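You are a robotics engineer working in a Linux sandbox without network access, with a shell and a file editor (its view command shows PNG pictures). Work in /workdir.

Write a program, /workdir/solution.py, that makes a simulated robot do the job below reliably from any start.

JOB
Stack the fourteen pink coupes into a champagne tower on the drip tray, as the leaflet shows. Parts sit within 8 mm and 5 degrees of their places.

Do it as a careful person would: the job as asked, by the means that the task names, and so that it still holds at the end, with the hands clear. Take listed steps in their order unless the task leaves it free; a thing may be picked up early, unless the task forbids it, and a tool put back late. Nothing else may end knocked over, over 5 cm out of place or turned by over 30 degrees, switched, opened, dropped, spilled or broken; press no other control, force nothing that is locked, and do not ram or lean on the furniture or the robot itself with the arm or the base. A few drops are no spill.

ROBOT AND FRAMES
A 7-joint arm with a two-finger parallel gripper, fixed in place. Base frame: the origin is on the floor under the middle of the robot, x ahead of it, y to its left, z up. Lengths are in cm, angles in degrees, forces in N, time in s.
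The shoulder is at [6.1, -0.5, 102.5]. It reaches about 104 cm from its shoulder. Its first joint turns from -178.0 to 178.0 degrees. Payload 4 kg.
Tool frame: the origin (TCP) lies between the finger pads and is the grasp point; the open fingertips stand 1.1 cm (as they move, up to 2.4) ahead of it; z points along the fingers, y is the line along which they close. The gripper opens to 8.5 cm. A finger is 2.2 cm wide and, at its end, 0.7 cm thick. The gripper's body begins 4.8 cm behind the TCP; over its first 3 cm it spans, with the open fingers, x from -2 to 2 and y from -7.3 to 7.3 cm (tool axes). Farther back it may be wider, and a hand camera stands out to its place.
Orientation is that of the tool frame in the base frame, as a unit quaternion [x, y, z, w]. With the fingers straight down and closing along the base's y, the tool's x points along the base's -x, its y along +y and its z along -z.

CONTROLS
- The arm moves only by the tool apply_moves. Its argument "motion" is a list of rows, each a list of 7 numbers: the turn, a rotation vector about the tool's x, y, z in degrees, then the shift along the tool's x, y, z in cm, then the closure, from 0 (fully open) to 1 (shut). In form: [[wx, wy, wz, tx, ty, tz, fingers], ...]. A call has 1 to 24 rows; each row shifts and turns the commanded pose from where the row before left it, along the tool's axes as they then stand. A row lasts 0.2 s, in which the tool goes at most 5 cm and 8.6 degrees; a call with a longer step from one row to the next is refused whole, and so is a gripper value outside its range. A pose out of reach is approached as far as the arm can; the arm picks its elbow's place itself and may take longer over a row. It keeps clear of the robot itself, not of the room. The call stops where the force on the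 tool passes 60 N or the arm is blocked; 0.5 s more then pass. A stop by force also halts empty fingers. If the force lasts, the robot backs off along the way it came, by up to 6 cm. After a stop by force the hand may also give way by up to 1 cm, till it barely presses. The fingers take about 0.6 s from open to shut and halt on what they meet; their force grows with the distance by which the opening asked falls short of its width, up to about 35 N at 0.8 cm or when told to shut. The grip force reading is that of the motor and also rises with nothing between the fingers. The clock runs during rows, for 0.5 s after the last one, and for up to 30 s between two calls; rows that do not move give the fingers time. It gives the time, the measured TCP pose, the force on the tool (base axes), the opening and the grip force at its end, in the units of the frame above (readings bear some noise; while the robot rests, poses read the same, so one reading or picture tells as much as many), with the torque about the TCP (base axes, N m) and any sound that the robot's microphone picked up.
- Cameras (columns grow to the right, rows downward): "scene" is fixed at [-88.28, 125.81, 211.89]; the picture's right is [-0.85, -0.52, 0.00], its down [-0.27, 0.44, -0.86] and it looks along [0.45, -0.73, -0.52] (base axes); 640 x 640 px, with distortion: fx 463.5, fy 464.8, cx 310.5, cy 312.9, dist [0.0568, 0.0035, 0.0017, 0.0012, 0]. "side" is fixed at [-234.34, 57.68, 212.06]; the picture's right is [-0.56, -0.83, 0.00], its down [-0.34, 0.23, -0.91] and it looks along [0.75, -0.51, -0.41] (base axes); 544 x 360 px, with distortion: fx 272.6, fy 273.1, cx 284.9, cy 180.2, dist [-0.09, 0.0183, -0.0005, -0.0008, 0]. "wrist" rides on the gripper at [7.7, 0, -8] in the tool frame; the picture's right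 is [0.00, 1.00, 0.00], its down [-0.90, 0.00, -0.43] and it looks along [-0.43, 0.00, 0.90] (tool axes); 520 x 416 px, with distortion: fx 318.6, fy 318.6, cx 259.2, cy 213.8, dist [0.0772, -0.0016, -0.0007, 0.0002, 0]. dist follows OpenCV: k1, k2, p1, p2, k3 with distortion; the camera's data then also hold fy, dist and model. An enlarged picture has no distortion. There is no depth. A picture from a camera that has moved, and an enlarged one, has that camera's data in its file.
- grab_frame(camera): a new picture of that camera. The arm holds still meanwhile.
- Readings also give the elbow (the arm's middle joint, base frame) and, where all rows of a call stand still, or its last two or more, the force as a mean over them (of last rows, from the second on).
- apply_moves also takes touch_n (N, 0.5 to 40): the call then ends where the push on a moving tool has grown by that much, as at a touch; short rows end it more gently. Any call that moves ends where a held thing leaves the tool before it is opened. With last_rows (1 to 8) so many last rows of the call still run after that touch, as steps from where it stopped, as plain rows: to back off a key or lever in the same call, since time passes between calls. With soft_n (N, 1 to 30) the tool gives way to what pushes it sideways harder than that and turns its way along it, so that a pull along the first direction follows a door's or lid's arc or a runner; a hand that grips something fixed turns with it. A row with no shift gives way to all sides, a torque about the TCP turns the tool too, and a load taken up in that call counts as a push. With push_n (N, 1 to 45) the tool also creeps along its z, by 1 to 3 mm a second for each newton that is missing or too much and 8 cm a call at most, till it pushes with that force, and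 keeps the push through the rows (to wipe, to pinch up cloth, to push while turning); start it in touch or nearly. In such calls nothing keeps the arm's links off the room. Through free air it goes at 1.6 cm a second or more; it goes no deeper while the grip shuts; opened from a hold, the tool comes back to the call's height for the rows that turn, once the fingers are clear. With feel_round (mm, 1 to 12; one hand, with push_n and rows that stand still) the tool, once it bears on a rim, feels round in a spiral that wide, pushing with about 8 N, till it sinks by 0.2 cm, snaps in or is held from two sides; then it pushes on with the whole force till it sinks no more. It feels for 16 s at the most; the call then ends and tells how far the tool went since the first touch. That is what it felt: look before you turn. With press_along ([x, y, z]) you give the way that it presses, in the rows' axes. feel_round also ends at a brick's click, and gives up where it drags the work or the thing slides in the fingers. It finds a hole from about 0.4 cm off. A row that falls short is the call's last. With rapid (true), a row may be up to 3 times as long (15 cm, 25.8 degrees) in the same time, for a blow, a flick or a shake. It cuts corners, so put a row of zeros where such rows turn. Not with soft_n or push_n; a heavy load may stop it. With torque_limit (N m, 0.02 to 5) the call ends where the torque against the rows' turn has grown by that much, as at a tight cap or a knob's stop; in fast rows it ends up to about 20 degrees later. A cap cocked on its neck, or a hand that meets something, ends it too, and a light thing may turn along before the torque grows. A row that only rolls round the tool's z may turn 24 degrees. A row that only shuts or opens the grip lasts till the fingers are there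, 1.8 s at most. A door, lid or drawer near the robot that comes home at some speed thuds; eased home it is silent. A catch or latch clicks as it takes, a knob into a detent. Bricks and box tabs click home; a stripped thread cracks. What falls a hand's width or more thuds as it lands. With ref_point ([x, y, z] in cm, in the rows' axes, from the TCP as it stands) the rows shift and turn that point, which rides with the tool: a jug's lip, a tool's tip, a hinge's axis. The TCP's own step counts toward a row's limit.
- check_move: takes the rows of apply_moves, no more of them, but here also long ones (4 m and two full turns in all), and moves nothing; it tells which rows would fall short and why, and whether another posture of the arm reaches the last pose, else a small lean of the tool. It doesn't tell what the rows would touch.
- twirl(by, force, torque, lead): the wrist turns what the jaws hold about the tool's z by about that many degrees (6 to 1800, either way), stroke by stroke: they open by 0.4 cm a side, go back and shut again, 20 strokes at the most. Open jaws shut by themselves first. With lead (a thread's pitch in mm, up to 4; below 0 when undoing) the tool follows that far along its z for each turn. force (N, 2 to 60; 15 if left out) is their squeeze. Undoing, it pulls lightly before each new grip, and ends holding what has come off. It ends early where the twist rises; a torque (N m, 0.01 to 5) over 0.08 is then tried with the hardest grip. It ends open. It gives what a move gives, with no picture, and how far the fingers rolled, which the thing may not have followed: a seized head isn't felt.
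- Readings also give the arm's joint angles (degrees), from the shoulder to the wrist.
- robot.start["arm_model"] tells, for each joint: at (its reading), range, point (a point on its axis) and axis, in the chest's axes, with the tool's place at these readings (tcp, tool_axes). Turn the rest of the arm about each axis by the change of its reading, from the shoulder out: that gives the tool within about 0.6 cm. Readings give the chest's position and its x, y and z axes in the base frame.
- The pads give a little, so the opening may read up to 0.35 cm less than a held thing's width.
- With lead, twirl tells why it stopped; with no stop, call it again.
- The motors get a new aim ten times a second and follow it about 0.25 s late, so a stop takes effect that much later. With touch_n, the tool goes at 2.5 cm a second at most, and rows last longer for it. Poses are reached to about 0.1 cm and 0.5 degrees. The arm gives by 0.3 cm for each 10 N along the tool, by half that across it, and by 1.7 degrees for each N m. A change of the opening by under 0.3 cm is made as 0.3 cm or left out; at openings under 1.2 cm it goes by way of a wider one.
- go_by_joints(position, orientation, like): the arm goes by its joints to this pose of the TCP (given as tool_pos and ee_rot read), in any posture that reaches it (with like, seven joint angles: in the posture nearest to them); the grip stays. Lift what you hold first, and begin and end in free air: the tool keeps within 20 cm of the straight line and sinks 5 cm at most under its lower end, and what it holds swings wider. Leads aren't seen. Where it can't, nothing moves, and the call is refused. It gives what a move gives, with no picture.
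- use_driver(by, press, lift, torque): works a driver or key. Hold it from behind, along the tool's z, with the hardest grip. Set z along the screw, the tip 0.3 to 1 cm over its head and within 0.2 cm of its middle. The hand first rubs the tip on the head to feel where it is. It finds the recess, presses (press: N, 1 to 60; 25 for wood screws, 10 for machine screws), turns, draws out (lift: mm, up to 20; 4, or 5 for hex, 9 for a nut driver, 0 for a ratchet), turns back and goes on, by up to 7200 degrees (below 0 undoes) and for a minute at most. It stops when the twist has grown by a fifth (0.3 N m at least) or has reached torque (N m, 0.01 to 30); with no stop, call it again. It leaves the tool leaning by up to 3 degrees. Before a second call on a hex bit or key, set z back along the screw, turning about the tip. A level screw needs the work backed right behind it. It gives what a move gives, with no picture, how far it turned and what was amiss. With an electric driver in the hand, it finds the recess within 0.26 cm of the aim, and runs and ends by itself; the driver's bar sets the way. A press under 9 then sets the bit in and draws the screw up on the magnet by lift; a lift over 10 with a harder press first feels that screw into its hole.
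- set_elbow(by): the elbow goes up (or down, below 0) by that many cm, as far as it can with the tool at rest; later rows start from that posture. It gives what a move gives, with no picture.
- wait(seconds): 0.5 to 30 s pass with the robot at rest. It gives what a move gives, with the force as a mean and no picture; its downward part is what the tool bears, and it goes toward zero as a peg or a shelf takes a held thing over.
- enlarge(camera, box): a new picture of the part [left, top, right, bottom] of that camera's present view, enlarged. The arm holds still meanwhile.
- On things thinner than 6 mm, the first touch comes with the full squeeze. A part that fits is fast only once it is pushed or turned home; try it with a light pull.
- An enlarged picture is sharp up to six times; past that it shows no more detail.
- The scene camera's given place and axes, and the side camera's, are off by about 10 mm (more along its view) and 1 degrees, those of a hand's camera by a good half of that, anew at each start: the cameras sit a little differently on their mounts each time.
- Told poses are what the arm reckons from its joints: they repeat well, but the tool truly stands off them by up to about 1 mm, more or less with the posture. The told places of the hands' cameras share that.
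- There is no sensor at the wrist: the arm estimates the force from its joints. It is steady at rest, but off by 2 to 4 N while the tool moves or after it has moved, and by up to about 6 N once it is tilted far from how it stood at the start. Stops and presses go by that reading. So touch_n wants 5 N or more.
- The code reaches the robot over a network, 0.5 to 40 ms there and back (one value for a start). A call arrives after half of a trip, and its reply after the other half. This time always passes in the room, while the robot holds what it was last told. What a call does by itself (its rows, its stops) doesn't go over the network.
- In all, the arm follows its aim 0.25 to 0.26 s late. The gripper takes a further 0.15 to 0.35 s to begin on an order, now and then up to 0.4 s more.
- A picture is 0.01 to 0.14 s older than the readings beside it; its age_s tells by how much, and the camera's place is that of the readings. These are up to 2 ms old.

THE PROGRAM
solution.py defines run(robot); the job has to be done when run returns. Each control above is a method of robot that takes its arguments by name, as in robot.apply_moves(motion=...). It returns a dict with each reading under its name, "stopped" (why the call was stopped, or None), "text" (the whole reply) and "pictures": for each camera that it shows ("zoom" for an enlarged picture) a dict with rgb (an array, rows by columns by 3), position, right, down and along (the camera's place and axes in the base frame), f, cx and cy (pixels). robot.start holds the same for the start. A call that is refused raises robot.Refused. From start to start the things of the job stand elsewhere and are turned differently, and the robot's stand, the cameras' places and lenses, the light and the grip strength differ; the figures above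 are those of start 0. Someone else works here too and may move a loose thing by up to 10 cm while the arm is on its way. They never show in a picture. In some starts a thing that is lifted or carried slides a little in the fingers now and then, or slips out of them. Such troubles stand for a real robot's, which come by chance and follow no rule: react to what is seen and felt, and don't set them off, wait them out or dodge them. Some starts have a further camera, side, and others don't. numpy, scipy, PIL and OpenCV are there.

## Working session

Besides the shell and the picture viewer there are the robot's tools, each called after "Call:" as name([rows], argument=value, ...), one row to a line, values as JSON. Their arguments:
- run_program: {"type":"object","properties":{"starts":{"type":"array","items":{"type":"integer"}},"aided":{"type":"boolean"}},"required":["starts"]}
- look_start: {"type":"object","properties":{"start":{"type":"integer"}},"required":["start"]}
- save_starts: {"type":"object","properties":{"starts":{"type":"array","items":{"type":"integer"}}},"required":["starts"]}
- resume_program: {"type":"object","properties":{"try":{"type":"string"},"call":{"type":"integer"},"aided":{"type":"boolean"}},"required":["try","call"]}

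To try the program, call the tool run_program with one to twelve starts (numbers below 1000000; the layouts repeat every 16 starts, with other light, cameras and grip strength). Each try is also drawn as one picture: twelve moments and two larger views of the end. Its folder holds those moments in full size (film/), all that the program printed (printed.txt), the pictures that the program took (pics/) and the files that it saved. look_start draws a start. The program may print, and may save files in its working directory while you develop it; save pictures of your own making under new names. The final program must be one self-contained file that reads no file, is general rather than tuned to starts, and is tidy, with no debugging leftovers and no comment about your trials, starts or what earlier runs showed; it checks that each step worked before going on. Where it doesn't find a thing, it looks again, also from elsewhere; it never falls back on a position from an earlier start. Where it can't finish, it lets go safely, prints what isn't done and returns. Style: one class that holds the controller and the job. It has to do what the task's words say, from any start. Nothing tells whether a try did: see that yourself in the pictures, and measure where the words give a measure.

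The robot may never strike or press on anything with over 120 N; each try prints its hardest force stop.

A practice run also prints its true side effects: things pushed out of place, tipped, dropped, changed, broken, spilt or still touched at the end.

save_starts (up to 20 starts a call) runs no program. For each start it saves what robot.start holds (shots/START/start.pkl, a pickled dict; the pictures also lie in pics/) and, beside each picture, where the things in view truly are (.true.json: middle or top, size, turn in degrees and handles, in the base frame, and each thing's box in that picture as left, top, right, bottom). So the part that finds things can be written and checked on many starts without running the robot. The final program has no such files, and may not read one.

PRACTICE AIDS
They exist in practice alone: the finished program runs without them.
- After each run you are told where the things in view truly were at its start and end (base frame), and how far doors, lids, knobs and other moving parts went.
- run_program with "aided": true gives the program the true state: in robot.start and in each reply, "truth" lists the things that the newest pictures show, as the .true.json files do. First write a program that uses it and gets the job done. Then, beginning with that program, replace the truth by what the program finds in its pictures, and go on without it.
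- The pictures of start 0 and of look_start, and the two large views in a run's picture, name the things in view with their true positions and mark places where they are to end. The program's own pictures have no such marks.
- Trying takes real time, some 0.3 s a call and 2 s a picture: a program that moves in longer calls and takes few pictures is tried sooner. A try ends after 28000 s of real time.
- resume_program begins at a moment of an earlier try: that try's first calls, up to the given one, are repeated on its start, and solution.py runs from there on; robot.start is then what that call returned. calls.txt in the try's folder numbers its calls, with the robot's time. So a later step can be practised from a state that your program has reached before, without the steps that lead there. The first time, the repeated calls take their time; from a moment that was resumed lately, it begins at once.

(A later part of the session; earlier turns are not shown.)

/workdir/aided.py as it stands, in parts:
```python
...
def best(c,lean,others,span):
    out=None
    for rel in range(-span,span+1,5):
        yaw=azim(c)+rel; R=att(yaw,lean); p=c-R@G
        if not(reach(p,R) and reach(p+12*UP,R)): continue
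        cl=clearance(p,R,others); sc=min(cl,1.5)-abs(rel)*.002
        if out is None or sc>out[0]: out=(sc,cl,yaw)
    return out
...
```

```bash
cd /workdir && ls && cat mk.sh && cat src/a_head.py && cat src/b_vis.py
```

```text
aided.py
base.py
core.py
data.py
ih.py
kin.py
mk.sh
mounts.pkl
ov.py
ov_scene.png
ov_wrist.png
pics
runs
sheet.py
shots
solution.py
src
start0
t1.py
t2.py
v.png
vis.py
#!/bin/sh
# mk.sh [dev|final] [extra]
cd /workdir
cat src/a_head.py src/b_vis.py src/c_job.py > core.py
if [ "$1" = final ]; then cp core.py solution.py; else cat core.py src/dev.py $2 > solution.py; fi
python3 -c "import ast;ast.parse(open('solution.py').read())"
"""Stacks fourteen coupes into a 9-4-1 champagne tower on the drip tray.

The wrist camera finds the gold rims of the coupes and the gold rings of the tray. Each coupe is
taken from above by the outside of its bowl, measured again in the hand and set down by touch.
A coupe's place is the middle of its rim. Lengths are in cm, angles in degrees.
"""
from types import SimpleNamespace

import cv2
import numpy as np
from scipy.ndimage import maximum_filter
from scipy.optimize import least_squares
from scipy.spatial.transform import Rotation

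UP = np.array([0.0, 0.0, 1.0])

# The coupes and the tray.
COUNT = 14
HEIGHT = 9.8
BOWL = 4.0              # outer radius of the bowl
FOOT = 3.0              # radius of the foot
RIM_LINE = 3.9          # radius of the gold line on the rim
RING = 3.39             # radius of the gold rings on the tray
PITCH = 8.4             # from ring to ring
TRAY_HALF = 14.5
TRAY_FLOOR = 0.5        # over the table
RING_TOP = 0.58         # over the table
GRID = np.array([[row, column] for row in (1, 0, -1) for column in (1, 0, -1)])
# The leaflet's order: back row, middle row, front row, second tier, top. In pitches and tiers.
SLOTS = np.vstack([np.c_[GRID, np.zeros(9)],
                   [[row, column, 1] for row in (0.5, -0.5) for column in (0.5, -0.5)], [[0, 0, 2]]])
SEATED = 0.4            # a coupe that stands farther from its slot is set again
SEATED_BELOW = 0.62     # the same for one that bears others

# The robot.
HAND = 31.0             # from the wrist's middle to the TCP
STRETCH = (28.0, 71.5)  # usable distances from the shoulder to the wrist's middle
CAMERA = np.array([7.7, 0.0, -8.0])
OPEN, SHUT_ON_BOWL = 0.0, 0.3
LEANS = (0, 10, 18, 26, 34, 42, 50, 58)
# Points on the outside of the open hand and its camera, in the tool's frame.
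HULL = np.array([[x * half, side * y, z]
                 for half, y, z in ((1.1, 4.3, 1.25), (1.1, 5.0, 1.25), (1.1, 5.15, 0), (1.1, 5.6, -1),
                                    (1.1, 6.1, -2), (1.4, 7.0, -3.2), (2.0, 5.0, -2.85), (2.0, 7.3, -4.5),
                                    (2.0, 3.0, -4.8), (3.8, 3.0, -8), (4.5, 3.0, -14))
                 for x in (-1, 0, 1) for side in (-1, 1)]
                + [[x, y, -6.5] for x in (6, 10) for y in (-4, 0, 4)])


def rotation(vector):
    return Rotation.from_rotvec(vector).as_matrix()


def turn_of(matrix):
    return Rotation.from_matrix(matrix).as_rotvec()


def unit(vectors):
    return vectors / np.linalg.norm(vectors, axis=-1, keepdims=True)


def heading(degrees):
    return np.array([np.cos(np.radians(degrees)), np.sin(np.radians(degrees)), 0.0])


def bearing(vector):
    return np.degrees(np.arctan2(vector[1], vector[0]))


def wrapped(degrees, period=360):
    return (degrees + period / 2) % period - period / 2


def apart(a, b):
    """Level distance between places."""
    return np.linalg.norm((np.asarray(a) - b)[..., :2], axis=-1)


def attitude(yaw, lean):
    """Tool axes: fingers down and leaning towards yaw, which is also the camera's side."""
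    z = np.sin(np.radians(lean)) * heading(yaw) - np.cos(np.radians(lean)) * UP
    x = np.cos(np.radians(lean)) * heading(yaw) + np.sin(np.radians(lean)) * UP
    return np.array([x, np.cross(z, x), z]).T


def make_view(picture, mount):
    rgb = picture["rgb"].astype(np.float32)
    view = SimpleNamespace(
        told_place=np.array(picture["position"], float),
        told_axes=Rotation.from_matrix(np.array([picture[k] for k in ("right", "down", "along")]).T).as_matrix(),
        focal=np.array([picture["f"], picture.get("fy", picture["f"])]),
        middle=np.array([picture["cx"], picture["cy"]]),
        dist=np.array(picture.get("dist", np.zeros(5)), float),
        size=np.array(rgb.shape[1::-1]), rgb=rgb,
        gold=1.25 * rgb[..., 1] - rgb[..., 2])
    return mounted(view, mount)


def mounted(view, mount):
    view.place = view.told_place + view.told_axes @ mount[:3]
    view.axes = view.told_axes @ rotation(mount[3:])
    return view


def project(view, points):
    local = (points - view.place) @ view.axes
    depth = np.maximum(local[..., 2], 1e-3)
    x, y = np.clip(local[..., 0] / depth, -2, 2), np.clip(local[..., 1] / depth, -2, 2)
    k1, k2, p1, p2, k3 = view.dist
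    r2 = x * x + y * y
    gain = np.maximum(1 + r2 * (k1 + r2 * (k2 + r2 * k3)), 0.7)
    u = x * gain + 2 * p1 * x * y + p2 * (r2 + 2 * x * x)
    v = y * gain + 2 * p2 * x * y + p1 * (r2 + 2 * y * y)
    return np.stack([u, v], -1) * view.focal + view.middle


def inside(view, pixels, margin=2):
    return np.all((pixels >= margin) & (pixels <= view.size - 1 - margin), axis=-1)


def sample(image, pixels):
    pixels = pixels.astype(np.float32)
    return cv2.remap(image, pixels[..., 0], pixels[..., 1], cv2.INTER_LINEAR, borderMode=cv2.BORDER_REPLICATE)


def spokes(axis, count):
    """Unit vectors all round an axis (or round each of many)."""
    side = unit(np.cross(axis, [0.53, 0.85, 0.02]) + 1e-9)
    angle = np.arange(count)[:, None] * 2 * np.pi / count
    return np.cos(angle) * side[..., None, :] + np.sin(angle) * np.cross(axis, side)[..., None, :]


def ridges(image, sigma, level):
    """How line-like each pixel is (0..1), times the cosine and sine of twice its normal's angle."""
    smooth = cv2.GaussianBlur(image, (0, 0), sigma)
    xx, yy, xy = (cv2.Sobel(smooth, cv2.CV_32F, *order, ksize=3) * sigma ** 2 / 4 for order in ((2, 0), (0, 2), (1, 1)))
    spread = np.hypot(xx - yy, 2 * xy) + 1e-6
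    strength = np.minimum(spread, (spread - xx - yy) / 2)
    weight = np.clip(strength / level - 0.3, 0, 1)
    return weight * (yy - xx) / spread, -2 * weight * xy / spread


def level_circles(view, z, radius, least=0.4, step=0.12):
    """Gold circles of that radius in the level plane z: rows of x, y, z, score, best first."""
    half = 0.5 * view.size / view.focal
    corners = np.array([[a * half[0], b * half[1], 1] for a in (-1, 1) for b in (-1, 1)]) @ view.axes.T
    drop = view.place[2] - z
    if drop < 3:
        return np.zeros((0, 4))
    spots = view.place[:2] + corners[:, :2] * drop / np.maximum(-corners[:, 2:], 0.2)
    span = min(1.5 * drop + 4, 48)
    low = np.maximum(spots.min(0), view.place[:2] - span) - 2
    high = np.minimum(spots.max(0), view.place[:2] + span) + 2
    xs, ys = np.meshgrid(np.arange(low[0], high[0], step), np.arange(low[1], high[1], step))
    pixels = project(view, np.stack([xs, ys, np.full_like(xs, z)], -1))
    seen = inside(view, pixels, 4).astype(np.float32)
    flat = sample(cv2.GaussianBlur(view.gold, (0, 0), max(0.5, 0.4 * step * view.focal[0] / drop)), pixels)
    cos2, sin2 = ridges(flat, 1.4, 4.0)
    n = int(radius / step) + 3
    dx, dy = np.meshgrid(np.arange(-n, n + 1), np.arange(-n, n + 1))
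    band = np.exp(-0.5 * ((np.hypot(dx, dy) - radius / step) / 0.6) ** 2)
    band, angle = band / band.sum(), 2 * np.arctan2(dy, dx)
    score = sum(cv2.filter2D(part * seen, -1, (band * wave).astype(np.float32), borderType=cv2.BORDER_CONSTANT)
                for part, wave in ((cos2, np.cos(angle)), (sin2, np.sin(angle))))
    rows, cols = np.nonzero((score >= least) & (score == maximum_filter(score, int(4 / step))))
    found = np.c_[xs[rows, cols], ys[rows, cols], np.full(len(rows), z), score[rows, cols]]
    return found[np.argsort(-found[:, 3])]


def trace(view, centre, axis, radius, reach, count=96):
    """Where the gold line lies beside a supposed circle: pixels, normals, and which of them hold."""
    out = spokes(axis, count)
    pixels = project(view, centre + radius * out)
    along = np.roll(pixels, -1, 0) - np.roll(pixels, 1, 0)
    pace = np.linalg.norm(along, axis=1) / 2 + 1e-6
    along = along / (2 * pace[:, None])
    normal = along[:, ::-1] * [1, -1]
    width = np.abs(np.sum((project(view, centre + (radius + 0.26) * out) - pixels) * normal, 1))
    grain = np.maximum(width, 2.6) / 6
    n = int(np.ceil(6 * reach))
    ticks = np.arange(-n - 7, n + 8)
    line = pixels[:, None] + normal[:, None] * (grain[:, None] * ticks)[..., None]
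    profile = np.mean([sample(view.gold, line + (along * pace[:, None] * s)[:, None]) for s in (-0.33, 0, 0.33)], 0)
    profile = cv2.GaussianBlur(profile, (5, 1), 1.2)
    peak, left, right = profile[:, 6:-6], profile[:, :-12], profile[:, 12:]
    response = peak - (left + right) / 2
    merit = (response - 0.3 * np.abs(left - right))[:, 1:-1] * (1 - 0.4 * (np.arange(-n, n + 1) / n) ** 2)
    rows, best = np.arange(count), merit.argmax(1) + 1
    best = np.clip(best + np.argmax([response[rows, best + k] for k in (-1, 0, 1)], 0) - 1, 1, 2 * n + 1)
    a, b, c = (response[rows, best + k] for k in (-1, 0, 1))
    offset = (best - n - 1 + np.clip(0.5 * (a - c) / np.minimum(a - 2 * b + c, -1e-6), -1, 1)) * grain
    seen = inside(view, line[:, n + 1]) & inside(view, line[:, n + 13])
    return pixels + normal * offset[:, None], normal, seen & (merit.max(1) > 7), seen, 6 * grain


def fit_circle(view, centre, axis, radius, free, reaches=(2.0, 1.0, 0.7)):
    """Fits a circle to the gold line. free: how loosely x, y, z, two tilts and the radius are known."""
    free = np.array(free, float)
    side = spokes(axis, 4)[:2]
    def circle(x):
        x = x * free
        return centre + x[:3], unit(axis + x[3:5] @ side), radius + x[5]
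    x = np.zeros(6)
    for reach in reaches:
        target, normal, good, seen, width = trace(view, *circle(x), reach)
        def misses(x):
            c, a, r = circle(x)
            return np.sum((project(view, c + r * spokes(a, len(target))) - target) * normal, 1) / width
        for scale in np.geomspace(0.4 * reach, 0.12, 4):
            miss = misses(x)
            slope = np.array([misses(x + 1e-3 * e) - miss for e in np.eye(6)]).T / 1e-3
            weight = good / (1 + (miss / scale) ** 2) ** 2 / 0.12 ** 2
            x = x - np.linalg.solve(slope.T * weight @ slope + np.eye(6), slope.T * weight @ miss + x)
    hit = good & (np.abs(misses(x)) < 0.25)
    c, a, r = circle(x)
    return SimpleNamespace(centre=c, axis=a, radius=r, share=hit.mean(), seen=seen.mean(), hit=hit, target=target)


def circle_scores(view, centres, axes, radius, sigma):
    """For many supposed circles, how much of each runs along a gold line in the picture."""
    cos2, sin2 = ridges(view.gold, sigma, 6.0)
    scores = []
    for first in range(0, len(centres), 8000):
        part = slice(first, first + 8000)
        pixels = project(view, centres[part, None] + radius * spokes(axes[part], 48))
        along = np.roll(pixels, -1, 1) - np.roll(pixels, 1, 1)
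        angle, seen = 2 * np.arctan2(along[..., 0], -along[..., 1]), inside(view, pixels)
        match = sample(cos2, pixels) * np.cos(angle) + sample(sin2, pixels) * np.sin(angle)
        scores.append(np.sum(match * seen, 1) / np.maximum(seen.sum(1), 24))
    return np.concatenate(scores)
```

```bash
cd /workdir && cat src/c_job.py
```

```text
class ChampagneTower:
    """The controller and the job."""

    class Upset(Exception):
        """Things are not as they were thought to be: clear the hand and take stock again."""

    def __init__(self, robot):
        self.robot = robot
        model = robot.start["arm_model"]
        self.shoulder = np.array(robot.start["chest position"]) + [*model["point"][0][:2], model["point"][1][2]]
        self.closure = OPEN
        self.mount = np.zeros(6)    # correction of the wrist camera's told place and axes
        self.table = None           # height of the table top
        self.tray = None            # x, y, and the bearing from its front to its back
        self.coupes = []            # all that stand upright, on the table or in the tower
        self.spots = []             # where coupes have stood on the table
        self.held = None            # middle and axis of the held rim, in the tool's frame
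        self.came_from = None
        self.note(robot.start, True)

    # ---- Moving

    def note(self, reply, halted):
        """Takes in the readings and keeps track of the commanded pose, from which rows count."""
        self.reading = reply
        self.place = np.array(reply["tool_pos"], float)
        self.axes = Rotation.from_quat(reply["ee_rot"]).as_matrix()
        if not halted:
            slack, twist = self.place - self.aim[0], turn_of(self.axes @ self.aim[1].T)
            halted = np.linalg.norm(slack) > 0.4 or np.linalg.norm(twist) > np.radians(1.5)
        self.aim = (self.place, self.axes) if halted else (self.aim[0] + 0.35 * slack,
                                                           rotation(0.35 * twist) @ self.aim[1])

    def send(self, poses, touch=None):
        """Goes through the poses, a row each, and comes to rest. Tells whether a touch ended it."""
        poses = poses + poses[-1:]
        options = {"touch_n": touch} if touch else {}
        for first in range(0, len(poses), 24):
            rows = []
            for place, axes in poses[first:first + 24]:
                turn, shift = turn_of(self.aim[1].T @ axes), self.aim[1].T @ (place - self.aim[0])
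                rows.append([*np.degrees(turn).tolist(), *shift.tolist(), self.closure])
                self.aim = place, axes
            reply = self.robot.apply_moves(motion=rows, **options)
            self.note(reply, bool(reply["stopped"]))
            if self.held and ("left the tool" in (reply["stopped"] or "") or reply["grip_width"] < self.least_width):
                self.held = None
                raise self.Upset("a coupe slipped out of the fingers")
            if reply["stopped"] and touch:
                return True
            if np.linalg.norm(self.place - place) > 1 or np.linalg.norm(turn_of(self.axes.T @ axes)) > 0.06:
                raise self.Upset("the arm fell short of a pose")
        return False

    def leg(self, start, end, pace):
        """Poses from start to end. They swing round the base, and the wrist turns the way it has room."""
        def polar(place, axes):
            azimuth, yaw = self.azimuth(place), bearing(axes[:, 1]) + 90
            return (np.array([azimuth, apart(place, self.shoulder), place[2], wrapped(yaw - azimuth)]),
                    rotation(-np.radians(yaw) * UP) @ axes)
        (a, tilt), (b, last_tilt) = polar(*start), polar(*end)
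        change, nod = b - a, turn_of(tilt.T @ last_tilt)
        length = np.linalg.norm([np.radians(change[0]) * max(a[1], b[1]), change[1], change[2]])
        angle = np.hypot(change[0] + change[3], np.degrees(np.linalg.norm(nod)))
        count = int(max(np.ceil(length / pace), np.ceil(angle / min(7, 2.2 * pace + 1)), 1))
        steps = np.r_[0.35, 0.7, np.ones(count - 2), 0.7, 0.35] if count > 2 else np.ones(count)
        poses = []
        for share in np.cumsum(steps) / steps.sum():
            azimuth, radius, z, yaw = a + share * change
            poses.append((np.r_[self.shoulder[:2], z] + radius * heading(azimuth),
                          rotation(np.radians(azimuth + yaw) * UP) @ tilt @ rotation(share * nod)))
        return poses

    def move(self, place, axes=None, pace=2.0, touch=None):
        return self.send(self.leg(self.aim, (place, self.aim[1] if axes is None else axes), pace), touch)

    def fly(self, place, axes):
        """Goes there over the top of everything, and crosses on the near side of the leaflet."""
        level = self.top() + 6 if self.held is None else self.carry_level() - (axes @ self.held[0])[2]
        stops = [self.aim, (place, axes)]
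        if apart(place, self.aim[0]) > 3:
            ends = [(np.r_[p[:2], max(p[2], level)], r) for p, r in stops]
            inner = [(p - max(apart(p, self.shoulder) - 66, 0) * heading(self.azimuth(p)), r) for p, r in ends]
            crossing = inner if apart(place, self.aim[0]) > 15 else []
            stops = [stops[0], ends[0], *crossing, ends[1], stops[1]]
        poses = []
        for stop in stops[1:]:
            last = poses[-1] if poses else self.aim
            if np.linalg.norm(stop[0] - last[0]) > 0.5 or stop is stops[-1]:
                poses += self.leg(last, stop, 4.0 if self.held is None else 2.8)
        self.send(poses)

    def fingers(self, closure):
        self.closure = closure
        self.note(self.robot.apply_moves(motion=[[0, 0, 0, 0, 0, 0, closure]]), False)

    def wait(self, seconds):
        self.note(self.robot.wait(seconds=seconds), False)

    def ready(self):
        """Lifts the empty hand and takes up a posture with the elbow up and the wrist in mid-range."""
        level = self.shoulder[2] + 12
        while self.place[2] < level - 3:
            before = self.place[2]
            way = UP - (apart(self.place, self.shoulder) > 55 and self.place[2] > self.top() + 3) * heading(
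                self.azimuth(self.place))
            self.note(self.robot.apply_moves(motion=[[0, 0, 0, *(self.axes.T @ way * 2).tolist(), self.closure]] * 3), True)
            if self.place[2] < before + 1:
                break
        azimuth = float(np.clip(self.azimuth(self.place), -45, 60))
        place = np.r_[self.shoulder[:2], level] + 45 * heading(azimuth)
        self.note(self.robot.go_by_joints(position=place.tolist(), like=[azimuth, 3, 0, 95, 0, 57, 0],
                                          orientation=Rotation.from_matrix(attitude(azimuth, 25)).as_quat().tolist()),
                  True)

    # ---- Where things are

    def azimuth(self, place):
        return bearing(place - self.shoulder)

    def reaches(self, place, axes):
        return STRETCH[0] < np.linalg.norm(place - HAND * axes[:, 2] - self.shoulder) < STRETCH[1]

    def top(self):
        """Height of the highest rim, or of the highest that there could be."""
        if self.table is None:
            return self.shoulder[2] - 10
        return max([self.table + TRAY_FLOOR + HEIGHT] + [coupe[2] for coupe in self.coupes])

    def carry_level(self):
        """Height of a carried rim: the foot clears all rims, even if it slides down in the fingers."""
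        return self.top() + HEIGHT + 4

    def on_tray(self, pitches, z):
        back = heading(self.tray[2])
        return np.r_[self.tray[:2], 0] + PITCH * (pitches[:, :1] * back + pitches[:, 1:2] * np.cross(UP, back)) + np.outer(z, UP)

    def rings(self):
        return self.on_tray(GRID, np.full(9, self.table + RING_TOP))

    def slots(self):
        return self.on_tray(SLOTS, self.table + TRAY_FLOOR + HEIGHT * (SLOTS[:, 2] + 1))

    def off_tray(self, place):
        """How far a place lies outside the tray's edge."""
        back, offset = heading(self.tray[2]), place - np.r_[self.tray[:2], 0]
        return max(abs(offset @ back), abs(offset @ np.cross(UP, back))) - TRAY_HALF

    def loose(self):
        return [coupe for coupe in self.coupes if self.off_tray(coupe) > 0]

    def without(self, coupe):
        return [other for other in self.coupes if other is not coupe]

    def borne_by(self, coupe):
        return [other for other in self.coupes if 2 < other[2] - coupe[2] < HEIGHT + 2 and apart(other, coupe) < BOWL + FOOT + 0.5]

    # ---- Seeing

    def look(self):
        return make_view(self.robot.grab_frame(camera="wrist")["pictures"]["wrist"], self.mount)

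    def look_at(self, point, distance, turn=0, lean=25):
        """A picture with the point a little above its middle, clear of the fingers."""
        axes = attitude(self.azimuth(point) + turn, lean)
        place = point - axes @ (CAMERA + distance * unit(np.array([-0.33, 0, 0.94])))
        place[2] = max(place[2], self.top() + 6)
        for _ in range(30):
            if not self.reaches(place, axes):
                place += np.sign(50 - np.linalg.norm(place - HAND * axes[:, 2] - self.shoulder)) * heading(self.azimuth(point))
        self.fly(place, axes)
        return self.look()

    def sweep(self, stands):
        """Pictures straight down from (azimuth, radius) over the table."""
        views = []
        for azimuth, radius in stands:
            self.fly(self.shoulder + radius * heading(azimuth) + 10 * UP, attitude(azimuth, 25 + 0.2 * (radius - 40)))
            views.append(self.look())
        return views

    @staticmethod
    def circles(view, z, radius, least=0.6):
        """Fits of the gold circles that a picture shows at about that height."""
        fits = [fit_circle(view, guess[:3], UP, radius, (1, 1, 0, 0, 0, 0.2))
                for guess in level_circles(view, z, radius, 0.75 * least)]
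        return [fit for fit in fits if fit.share >= least and abs(fit.radius / radius - 1) < 0.06]

    def sightings(self, views, z, radius):
        """The circles of several pictures, grouped by place: lists of (view, fit)."""
        groups = []
        for view in views:
            for fit in self.circles(view, z, radius):
                group = next((g for g in groups if apart(g[0][1].centre, fit.centre) < 3), None)
                if group is None:
                    groups.append([(view, fit)])
                else:
                    group.append((view, fit))
        return groups

    @staticmethod
    def middle_of(group):
        weights = [fit.share ** 4 / np.sum((view.place - fit.centre) ** 2) for view, fit in group]
        return np.average([fit.centre for _, fit in group], axis=0, weights=weights)

    def find_table(self, views):
        """The table's height, from the size at which the rims appear."""
        def merit(z):
            return sum(np.sum(level_circles(view, z, RIM_LINE, 0.5, 0.16)[:, 3]) for view in views[::2])
        z = max(self.shoulder[2] - np.arange(8, 30, 2.0), key=merit)
        heights = [view.place[2] - (view.place[2] - z) * RIM_LINE / fit.radius
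                   for view in views for fit in self.circles(view, z, RIM_LINE)]
        if len(heights) >= 3:
            self.table = np.median(heights) - HEIGHT

    def find_tray(self, views):
        """Finds the three by three rings. Tells whether it did."""
        rings = np.array([self.middle_of(g) for g in self.sightings(views, self.table + RING_TOP, RING)])
        best = 6, None
        for middle in rings:
            for other in rings[np.abs(apart(rings, middle) - PITCH) < 1]:
                back = unit(other - middle)
                pitches = (rings - middle) @ np.array([back, np.cross(UP, back)]).T / PITCH
                match = np.linalg.norm(pitches[:, None] - GRID, axis=2).min(1) < 0.2
                if match.sum() > best[0]:
                    best = match.sum(), (np.round(pitches[match]) @ [1, 1j], rings[match, :2] @ [1, 1j])
        if best[1] is None:
            return False
        turn, middle = np.polyfit(*best[1], 1)
        facing = self.azimuth(np.array([middle.real, middle.imag, 0])) if self.tray is None else self.tray[2]
        self.tray = np.array([middle.real, middle.imag, facing + wrapped(np.degrees(np.angle(turn)) - facing, 90)])
        return True

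    def calibrate(self, views):
        """Solves for the camera's mount, the table's height and the tray, so that all pictures agree."""
        rims = [g for g in self.sightings(views, self.table + HEIGHT, RIM_LINE) if len(g) > 1]
        marks = [(9 + i, view, fit) for i, group in enumerate(rims) for view, fit in group]
        for view in views:
            for fit in self.circles(view, self.table + RING_TOP, RING):
                misses = apart(self.rings(), fit.centre)
                if misses.min() < 2.5:
                    marks.append((misses.argmin(), view, fit))
        rays = [unit((fit.centre - view.place) @ view.axes) for _, view, fit in marks]

        def misses(x):
            self.mount, self.table, self.tray = x[:6].copy(), x[6], x[7:10].copy()
            points = np.vstack([self.rings(), np.c_[x[10:].reshape(-1, 2), np.full(len(rims), self.table + HEIGHT)]])
            for view in views:
                mounted(view, self.mount)
            seen = np.array([(points[i] - view.place) @ view.axes for i, view, _ in marks])
            return np.r_[320 * (unit(seen) - rays)[:, :2].ravel(), 0.3 * x[:3], 20 * x[3:6]]
        start = np.r_[self.mount, self.table, self.tray, np.ravel([self.middle_of(g)[:2] for g in rims])]
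        misses(least_squares(misses, start, loss="soft_l1", f_scale=0.5).x)

    def shows(self, view, centre, radius):
        """The fit of a circle that is expected there, or None."""
        if not inside(view, project(view, centre), 0):
            return None
        fit = fit_circle(view, centre, UP, radius, (0.5, 0.5, 0, 0, 0, 0.04))
        return fit if fit.share > 0.45 else None

    def tray_stays(self, view):
        """Whether the rings or the tower's rims show where they were."""
        marks = [(ring, RING) for ring in self.rings()] + [(c, RIM_LINE) for c in self.coupes if self.off_tray(c) < 0]
        fits = [(self.shows(view, *mark), mark[0]) for mark in marks]
        misses = [apart(fit.centre, centre) for fit, centre in fits if fit]
        return len(misses) >= 2 and np.median(misses) < 0.35

    def take_stock(self):
        """Looks over the whole table: finds the tray and all coupes."""
        self.ready()
        views = self.sweep([(a, 62) for a in (-50, -20, 10, 40, 70)] + [(a, 40) for a in (80, 40, 0, -40)])
        further = [[(-80, 40), (-80, 62), (105, 62), (115, 40)],
                   [(a, 52) for a in (90, 55, 25, -5, -35, -65)]]
        while not self.read_table(views) and further:
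            views += self.sweep(further.pop(0))

    def read_table(self, views):
        """Reads the pictures and takes closer ones of the tray. Tells whether all is accounted for."""
        if self.table is None:
            self.find_table(views)
        if self.tray is None:
            if self.table is None or not self.find_tray(views):
                return False
            middle = self.rings()[4]
            views += [self.look_at(middle, 34, turn, lean) for turn, lean in ((-100, 0), (0, 0), (100, 0), (60, 30))]
            self.calibrate(views)
            self.calibrate(views)
        elif not any(self.tray_stays(view) for view in views):
            views.append(self.look_at(self.rings()[4], 42))
            self.find_tray(views)
        self.coupes = [self.middle_of(g) for g in self.sightings(views, self.table + HEIGHT, RIM_LINE)]
        self.coupes = self.loose()
        self.spots += [coupe.copy() for coupe in self.coupes]
        if len(self.coupes) < COUNT:
            self.read_tower()
        return len(self.coupes) >= COUNT

    def read_tower(self):
        """Measures all coupes on the tray afresh, tier by tier."""
        summit = self.slots()[-1]
        self.coupes = self.loose() + [summit]
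        views = [self.look_at(summit - 14 * UP, 36, turn) for turn in (-60, 60)]
        self.coupes = self.loose()
        for z in np.unique(self.slots()[:, 2]):
            self.coupes += [c for c in map(self.middle_of, self.sightings(views, z, RIM_LINE)) if self.off_tray(c) < 0]

    def follow(self, view):
        """Updates the coupes on the table from a picture; one that was moved is the one that is missed."""
        found = [fit.centre for fit in self.circles(view, self.table + HEIGHT, RIM_LINE) if self.off_tray(fit.centre) > 0]
        missed = [c for c in self.loose() if not found or apart(found, c).min() > 1]
        for centre in found:
            known = [c for c in self.loose() if apart(c, centre) <= 1] or [c for c in missed if apart(c, centre) < 11.5]
            if known:
                coupe = min(known, key=lambda c: apart(c, centre) + 10 * (not inside(view, project(view, c), 40)))
                missed = [c for c in missed if c is not coupe]
                coupe[:] = centre
        return missed

    def measure_held(self):
        """Finds how the coupe sits in the fingers now. Returns the picture."""
        view = self.look()
        loosely = (0.4, 0.4, 0.5, 0.1, 0.1, 0)
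        fit = fit_circle(view, self.place + self.axes @ self.held[0], self.axes @ self.held[1], RIM_LINE, loosely)
        if fit.share < 0.72 * fit.seen:
            fits = [fit_circle(view, centre, axis, RIM_LINE, loosely) for centre, axis in self.held_guesses(view)]
            fit = max(fits + [fit], key=lambda f: f.share / max(f.seen, 0.3))
        if fit.share > max(0.5 * fit.seen, 0.2):
            self.held = self.axes.T @ (fit.centre - self.place), self.axes.T @ fit.axis
        return view

    def held_guesses(self, view):
        """The likeliest poses of a rim that has slid down the pads or swung between them."""
        grid = np.meshgrid(np.arange(-0.6, 0.61, 0.2), np.arange(-0.9, 4.2, 0.15),
                           np.arange(-0.3, 0.31, 0.05), np.arange(-0.2, 0.21, 0.05))
        ahead, down, pitch, roll = (g.reshape(-1, 1) for g in grid)
        across = self.axes[:, 1]
        forward = np.cross(UP, across)
        centres = self.place + self.axes @ self.held[0] + ahead * forward - down * UP
        axes = unit(self.axes @ self.held[1] + pitch * forward + roll * across)
        scores = circle_scores(view, centres, axes, RIM_LINE, 2.5)
        return [(centres[i], axes[i]) for i in np.argsort(-scores)[:24:3]]

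    # ---- Planning

    @staticmethod
    def seat(lean):
        """Where a rim is to sit in the tool's frame: as deep in the fingers as that lean allows."""
        return np.array([min(lean / 45, 0.45), 0, -np.interp(lean, (10, 34, 58), (2.3, 1.8, 0.6))])

    @staticmethod
    def room(points, others):
        """The least gap between points of the hand and the coupes; beside or under a rim counts alike."""
        if not len(others):
            return 9.0
        beside = apart(points[:, None], np.array(others)) - BOWL
        above = points[:, None, 2] - np.array(others)[:, 2]
        return np.where(above > 0, np.hypot(np.maximum(beside, 0), above), beside).min()

    def stance(self, rim, lean, others):
        """The best axes for the hand round a rim at that lean, or None where it has no room or reach."""
        best = 0, None
        for turn in range(-130, 131, 5):
            axes = attitude(self.azimuth(rim) + turn, lean)
            place = rim - axes @ self.seat(lean)
            if self.reaches(place, axes) and self.reaches(place + max(self.carry_level() - rim[2], 4) * UP, axes):
                room = self.room(place + HULL @ axes.T, others)
                merit = min(room, 1.5) - 0.002 * abs(turn)
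                if room > 0.4 and merit > best[0]:
                    best = merit, axes
        return best[1]

    def plan(self, coupe, targets):
        """The least lean with which the hand can take the coupe and set it on one of the targets."""
        others = self.without(coupe)
        for lean in LEANS:
            take = self.stance(coupe, lean, others)
            for target in targets if take is not None else ():
                give = self.stance(target, lean, others)
                if give is not None:
                    return SimpleNamespace(coupe=coupe, lean=lean, take=take, give=give, target=target)
        return None

    def parking(self, near):
        """Free places on the table where coupes have stood before, the handiest first."""
        free = [s for s in self.spots if self.off_tray(s) > 4.5 and (not self.coupes or apart(self.coupes, s).min() > 9.5)]
        return sorted(free, key=lambda s: apart(s, near) + 5 * max(apart(s, self.shoulder) - 62, 0))

    def spaced(self, slot, others):
        """The slot, shifted a little where a neighbour stands too close to it."""
        target = slot.copy()
        for other in others * 2:
            if abs(other[2] - slot[2]) < 2 and 6 < apart(other, target) < PITCH - 0.15:
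                target[:2] = other[:2] + (PITCH - 0.15) * unit((target - other)[:2])
        return slot + (target - slot) * min(1, 0.25 / max(apart(target, slot), 1e-6))

    def slot_of(self, coupe):
        misses = np.linalg.norm(self.slots() - coupe, axis=1)
        return misses.argmin(), misses.min()

    def review(self):
        """The empty slots, and the coupes on the tray that sit in none."""
        filled, astray = set(), []
        for coupe in self.coupes:
            slot, miss = self.slot_of(coupe)
            if miss < (SEATED_BELOW if self.borne_by(coupe) else SEATED):
                filled.add(slot)
            elif self.off_tray(coupe) <= 0:
                astray.append(coupe)
        return [slot for slot in range(COUNT) if slot not in filled], astray

    def next_step(self):
        """Sets right what is astray, else fills the next slot; far coupes go first, while there is room."""
        empty, astray = self.review()
        if astray:
            coupe = max(astray, key=lambda c: c[2])
            if not self.borne_by(coupe) and empty:
                step = self.plan(coupe, [self.spaced(self.slots()[empty[0]], self.without(coupe))])
                if step:
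                    return step
            while self.borne_by(coupe):
                coupe = self.borne_by(coupe)[0]
            return self.plan(coupe, self.parking(coupe))
        target = self.spaced(self.slots()[empty[0]], self.coupes)
        loose = sorted(self.loose(), key=lambda c: -apart(c, self.shoulder))
        steps = (self.plan(coupe, targets) for targets in ([target], self.parking(target)[:3]) for coupe in loose)
        return next(filter(None, steps), None)

    # ---- Handling

    def pick(self, step):
        """Grips the coupe. Tells whether it did; if it has moved, its new place is noted instead."""
        coupe, axes = step.coupe, step.take
        planned, reach = coupe.copy(), axes @ self.seat(step.lean)
        for height in (13, 5):
            self.fly(coupe - reach + height * UP, axes)
            view = self.look()
            if height > 5 and self.off_tray(coupe) > 0:
                self.follow(view)
            fit = self.shows(view, coupe, RIM_LINE)
            if not fit or fit.share < 0.65 or apart(fit.centre, planned) > (1 if height > 5 else 0.35):
                self.find_again(coupe)
                return False
            coupe[:] = planned = fit.centre
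            if self.room(coupe - reach + HULL @ axes.T, self.without(coupe)) < 0.25:
                return False
        self.move(coupe - reach + 4.2 * UP, axes)
        if self.move(coupe - reach, axes, 0.5, touch=8) and self.place[2] > (coupe - reach)[2] + 0.4:
            self.move(coupe - reach + 6 * UP, axes)
            return False
        self.fingers(SHUT_ON_BOWL)
        if not 7.3 < self.reading["grip_width"] < 8.3:
            raise self.Upset("the fingers missed a bowl")
        self.held, self.least_width = (self.axes.T @ (coupe - self.place), self.axes.T @ UP), 6.8
        self.coupes, self.came_from = self.without(coupe), (coupe, axes)
        return True

    def find_again(self, coupe):
        """Looks from higher up for a coupe that is not where it was, until it stands still."""
        if self.off_tray(coupe) > 0:
            view = self.look_at(coupe, 32)
            for _ in range(8):
                missed = self.follow(view)
                if any(c is coupe for c in missed):
                    break
                before = coupe.copy()
                self.wait(0.6)
                view = self.look()
                fit = self.shows(view, before, RIM_LINE)
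                if fit and apart(fit.centre, before) < 0.1:
                    return
        raise self.Upset("a coupe is not where it was")

    def pose_for(self, rim, axes):
        """The tool's pose, near those axes, in which the held coupe is upright with its rim there."""
        axes = rotation(np.cross(axes @ self.held[1], UP)) @ axes
        axes = rotation(np.cross(axes @ self.held[1], UP)) @ axes
        return rim - axes @ self.held[0], axes

    def set_down(self, rim, axes):
        """Lowers the held coupe by touch, lets go once it stands as it should, and checks it from above."""
        for attempt in range(5):
            place, axes = self.pose_for(rim, axes)
            self.move(np.r_[place[:2], max(self.aim[0][2], place[2] + 1)], axes, 1.0)
            if self.aim[0][2] < place[2] + 1.2 or not self.move(place + 0.9 * UP, axes, 0.5, touch=8):
                self.move(place - 0.4 * UP, axes, 0.2, touch=5)
            self.measure_held()
            centre, axis = self.place + self.axes @ self.held[0], self.axes @ self.held[1]
            down = centre[2] - rim[2] < 0.35
            if down and max(apart(centre, rim), apart(centre - HEIGHT * axis, rim)) < 0.22 + 0.08 * attempt:
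                break
            self.move(self.place + 1.5 * UP, None, 0.6)
            self.measure_held()
        else:
            raise self.Upset("a coupe would not stand in its place")
        self.held = None
        self.fingers(OPEN)
        coupe = rim.copy()
        self.coupes.append(coupe)
        self.move(self.aim[0] + 4.5 * UP, None, 1.2)
        return coupe

    def check(self, coupe):
        """Measures a coupe that was just set down, and those round it."""
        self.move(self.aim[0] + 8 * UP, None, 3.0)
        view = self.look()
        fit = self.shows(view, coupe, RIM_LINE)
        if not fit or fit.share < 0.6:
            raise self.Upset("a coupe does not stand where it was set")
        for other in self.coupes:
            fit = self.shows(view, other, RIM_LINE) if abs(other[2] - coupe[2]) < 1 and apart(other, coupe) < 13 else None
            if fit and fit.share > 0.6 and (other is coupe or apart(fit.centre, other) > 0.3):
                other[:] = fit.centre

    def carry_out(self, step):
        """Takes one coupe to its target. If it slides badly on being lifted, it is set back for a new grip."""
        if not self.pick(step):
            return
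        origin, gripped = step.coupe, self.held
        self.move(self.aim[0] + max(self.carry_level() - origin[2], 4) * UP, None, 1.2)
        self.measure_held()
        if np.linalg.norm(self.held[0] - gripped[0]) > 1.0 or self.held[1] @ gripped[1] < np.cos(np.radians(7)):
            self.set_down(origin, step.take)
            return
        hover = np.r_[step.target[:2], max(self.carry_level(), step.target[2] + 4)]
        self.fly(*self.pose_for(hover, step.give))
        view = self.measure_held()
        if self.off_tray(step.target) < 0 and not self.tray_stays(view):
            raise self.Upset("the tray is not where it was")
        self.check(self.set_down(step.target, step.give))

    def clear_hand(self):
        """Stands a held coupe back on the table, and opens the fingers."""
        if self.held:
            origin, axes = self.came_from
            spot = origin if self.off_tray(origin) > 0 else self.parking(origin)[0]
            self.fly(*self.pose_for(np.r_[spot[:2], self.carry_level()], axes))
            self.measure_held()
            self.set_down(spot, axes)
        self.fingers(OPEN)

    # ---- The job

    def build(self):
        """Works from what was seen until the tower is whole."""
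        for _ in range(4 * COUNT):
            if self.review() == ([], []):
                self.read_tower()
                if self.review() == ([], []):
                    return
                raise self.Upset("the tower is not as it was built")
            step = self.next_step()
            if step is None:
                raise self.Upset("no coupe can be brought to the next place")
            self.carry_out(step)
        raise self.Upset("the coupes will not stay in their places")

    def run(self):
        for _ in range(8):
            try:
                self.clear_hand()
                self.take_stock()
                if self.tray is None:
                    raise self.Upset("the tray was not found")
                self.build()
                print("The tower of fourteen coupes stands.")
                return
            except (self.Upset, self.robot.Refused) as trouble:
                print(f"Taking stock again: {trouble}.")
        print("Not done.")


def run(robot):
    ChampagneTower(robot).run()
```

```bash
cd /workdir && cat src/dev.py; cat sheet.py; cat data.py
```

```text
# ---------------- practice harness (not part of the final program)
import pickle, time, traceback
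np.set_printoptions(precision=2, suppress=True, linewidth=200)
_f = open('dbg.txt', 'w')
def dbg(*a): print(*a, file=_f, flush=True)
class Spy:
    def __init__(s, robot):
        s.r = robot; s.start = robot.start; s.Refused = robot.Refused; s.n = 0; s.log = []; s.truth = robot.start.get('truth'); s.job = None
    def __getattr__(s, name):
        def call(**kw):
            r = getattr(s.r, name)(**kw); s.n += 1
            s.truth = r.get('truth', s.truth)
            if name == 'grab_frame':
                j = s.job
                s.log.append(dict(tag=[f.name for f in traceback.extract_stack()][-4:-2], n=s.n, truth=s.truth, p=j.place, R=j.axes, mount=j.mount, held=j.held, table=j.table, tray=j.tray, coupes=[c.copy() for c in j.coupes],
                                  cam={k: v for k, v in r['pictures']['wrist'].items() if k != 'rgb'}))
            elif 'tool_pos' in r:
                dbg('      #%d' % s.n, name[:5], 't', r['time'], r['tool_pos'], 'q', np.round(r['joint angles']).astype(int), 'F', r['ft_force'], 'w', r['grip_width'], r['gripper_force'], (r['stopped'] or '')[:60], [l for l in r['text'].split('\n') if 'sound' in l or 'short' in l or 'heard' in l] or '')
            else: dbg('      #%d' % s.n, name, r['text'][:300])
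            return r
        return call
class Dev(ChampagneTower):
    def calibrate(s, views):
        super().calibrate(views); dbg('CALIB', s.mount[:3], np.degrees(s.mount[3:]), 'table %.2f' % s.table, s.tray)
    def read_table(s, views):
        r = super().read_table(views); dbg('STOCK', r, len(views), len(s.coupes), np.array(s.coupes).round(1).tolist()); return r
    def read_tower(s):
        super().read_tower(); dbg('TOWER', [(int(k), round(float(m), 2)) for k, m in (s.slot_of(c) for c in s.coupes if s.off_tray(c) < 0)])
    def carry_out(s, step):
        dbg('=== step', step.coupe, '->', step.target, 'slot', s.slot_of(step.target)[0], 'lean', step.lean, 'turns', [round(wrapped(bearing(a[:, 1]) + 90 - s.azimuth(p))) for a, p in ((step.take, step.coupe), (step.give, step.target))])
        super().carry_out(step)
    def pick(s, step):
        r = super().pick(step)
        if not r: dbg('NOPICK', step.coupe)
        else: s.g0 = s.held
        return r
    def measure_held(s):
        b = s.held; v = super().measure_held(); a = s.axes @ s.held[1]
        f = fit_circle(v, s.place + s.axes @ s.held[0], a, RIM_LINE, (0,) * 6, (0.7,))
        d = s.held[0] - s.g0[0]
        dbg('   HELD' + (' UNSEEN' if s.held is b else '') + (' SLID' if np.linalg.norm(s.held[0] - b[0]) > .35 else ''), d, 'tilt', np.degrees(a[:2]), 'rim', s.place + s.axes @ s.held[0], 'share %.2f/%.2f' % (f.share, f.seen))
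        return v
    def check(s, coupe):
        super().check(coupe); k, m = s.slot_of(coupe); dbg('   PLACED', k, coupe - s.slots()[k])
    def find_again(s, coupe):
        dbg('FINDAGAIN', coupe); super().find_again(coupe)
    def clear_hand(s):
        dbg('CLEAR'); super().clear_hand()
    def build(s):
        try: super().build()
        except s.Upset as e:
            dbg('UPSET', e); raise
def run(robot):
    spy = Spy(robot); spy.job = Dev(spy)
    try: spy.job.run()
    finally:
        pickle.dump(spy.log, open('log.pkl', 'wb')); dbg('cpu', time.process_time())
import cv2,glob,sys,numpy as np,os
def sheet(fs,n=4,w=480,out='v.png'):
    ims=[]
    for f in fs:
        im=cv2.imread(f) if isinstance(f,str) else f
        im=cv2.resize(im,(w,int(w*0.8)),interpolation=cv2.INTER_AREA if im.shape[1]>w else cv2.INTER_CUBIC)
        if isinstance(f,str): cv2.putText(im,os.path.basename(f),(3,14),0,.5,(0,255,0),1)
        ims.append(im)
    while len(ims)%n: ims.append(ims[0]*0)
    cv2.imwrite(out,np.vstack([np.hstack(ims[i:i+n]) for i in range(0,len(ims),n)]))
if __name__=='__main__':
    fs=[f for f in sorted(glob.glob(f'runs/{int(sys.argv[1]):03d}_*/pics/*.png')) if not os.path.basename(f).startswith('000')]
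    a,b=(int(sys.argv[2]),int(sys.argv[3])) if len(sys.argv)>3 else (0,16)
    n=int(sys.argv[4]) if len(sys.argv)>4 else 4
    print(len(fs)); sheet(fs[a:b],n,int(sys.argv[5]) if len(sys.argv)>5 else 480)
import glob,pickle,cv2,numpy as np
def load(run):
    L=pickle.load(open(run+'/log.pkl','rb')); fs=sorted(glob.glob(run+'/pics/*wrist.png'),key=lambda f:int(f.split('/')[-1].split('_')[0]))[1:]
    for l,f in zip(L,fs): l['file']=f
    return L
def pic(l):
    d=dict(l['cam']); d['rgb']=cv2.imread(l['file'])[:,:,::-1].copy(); return d
RUNS=sorted(glob.glob('runs/00[67]_*'))
```

```bash
cd /workdir && python3 - <<'E'
s=open('src/c_job.py').read()
s=s.replace("""        turn, middle = np.polyfit(*best[1], 1)
""","""        grid, seen = best[1]
        turn, middle = np.linalg.lstsq(np.c_[grid, np.ones(len(grid))], seen, rcond=None)[0]
""")
s=s.replace("""        self.came_from = None
""","""        self.came_from = None
        self.least_width = 6.8
""")
open('src/c_job.py','w').write(s)
E
./mk.sh dev; ls runs; ls runs/009_start3
```

```text
002_start8
003_start8
004_start8
005_start8
006_start0
006_start6
007_start1
007_start12
007_start14
007_start2
007_start7
007_start9
008_start9
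009_start3
009_start9
calls.txt
dbg.txt
film
film.png
log.pkl
pics
printed.txt
solution.py
```

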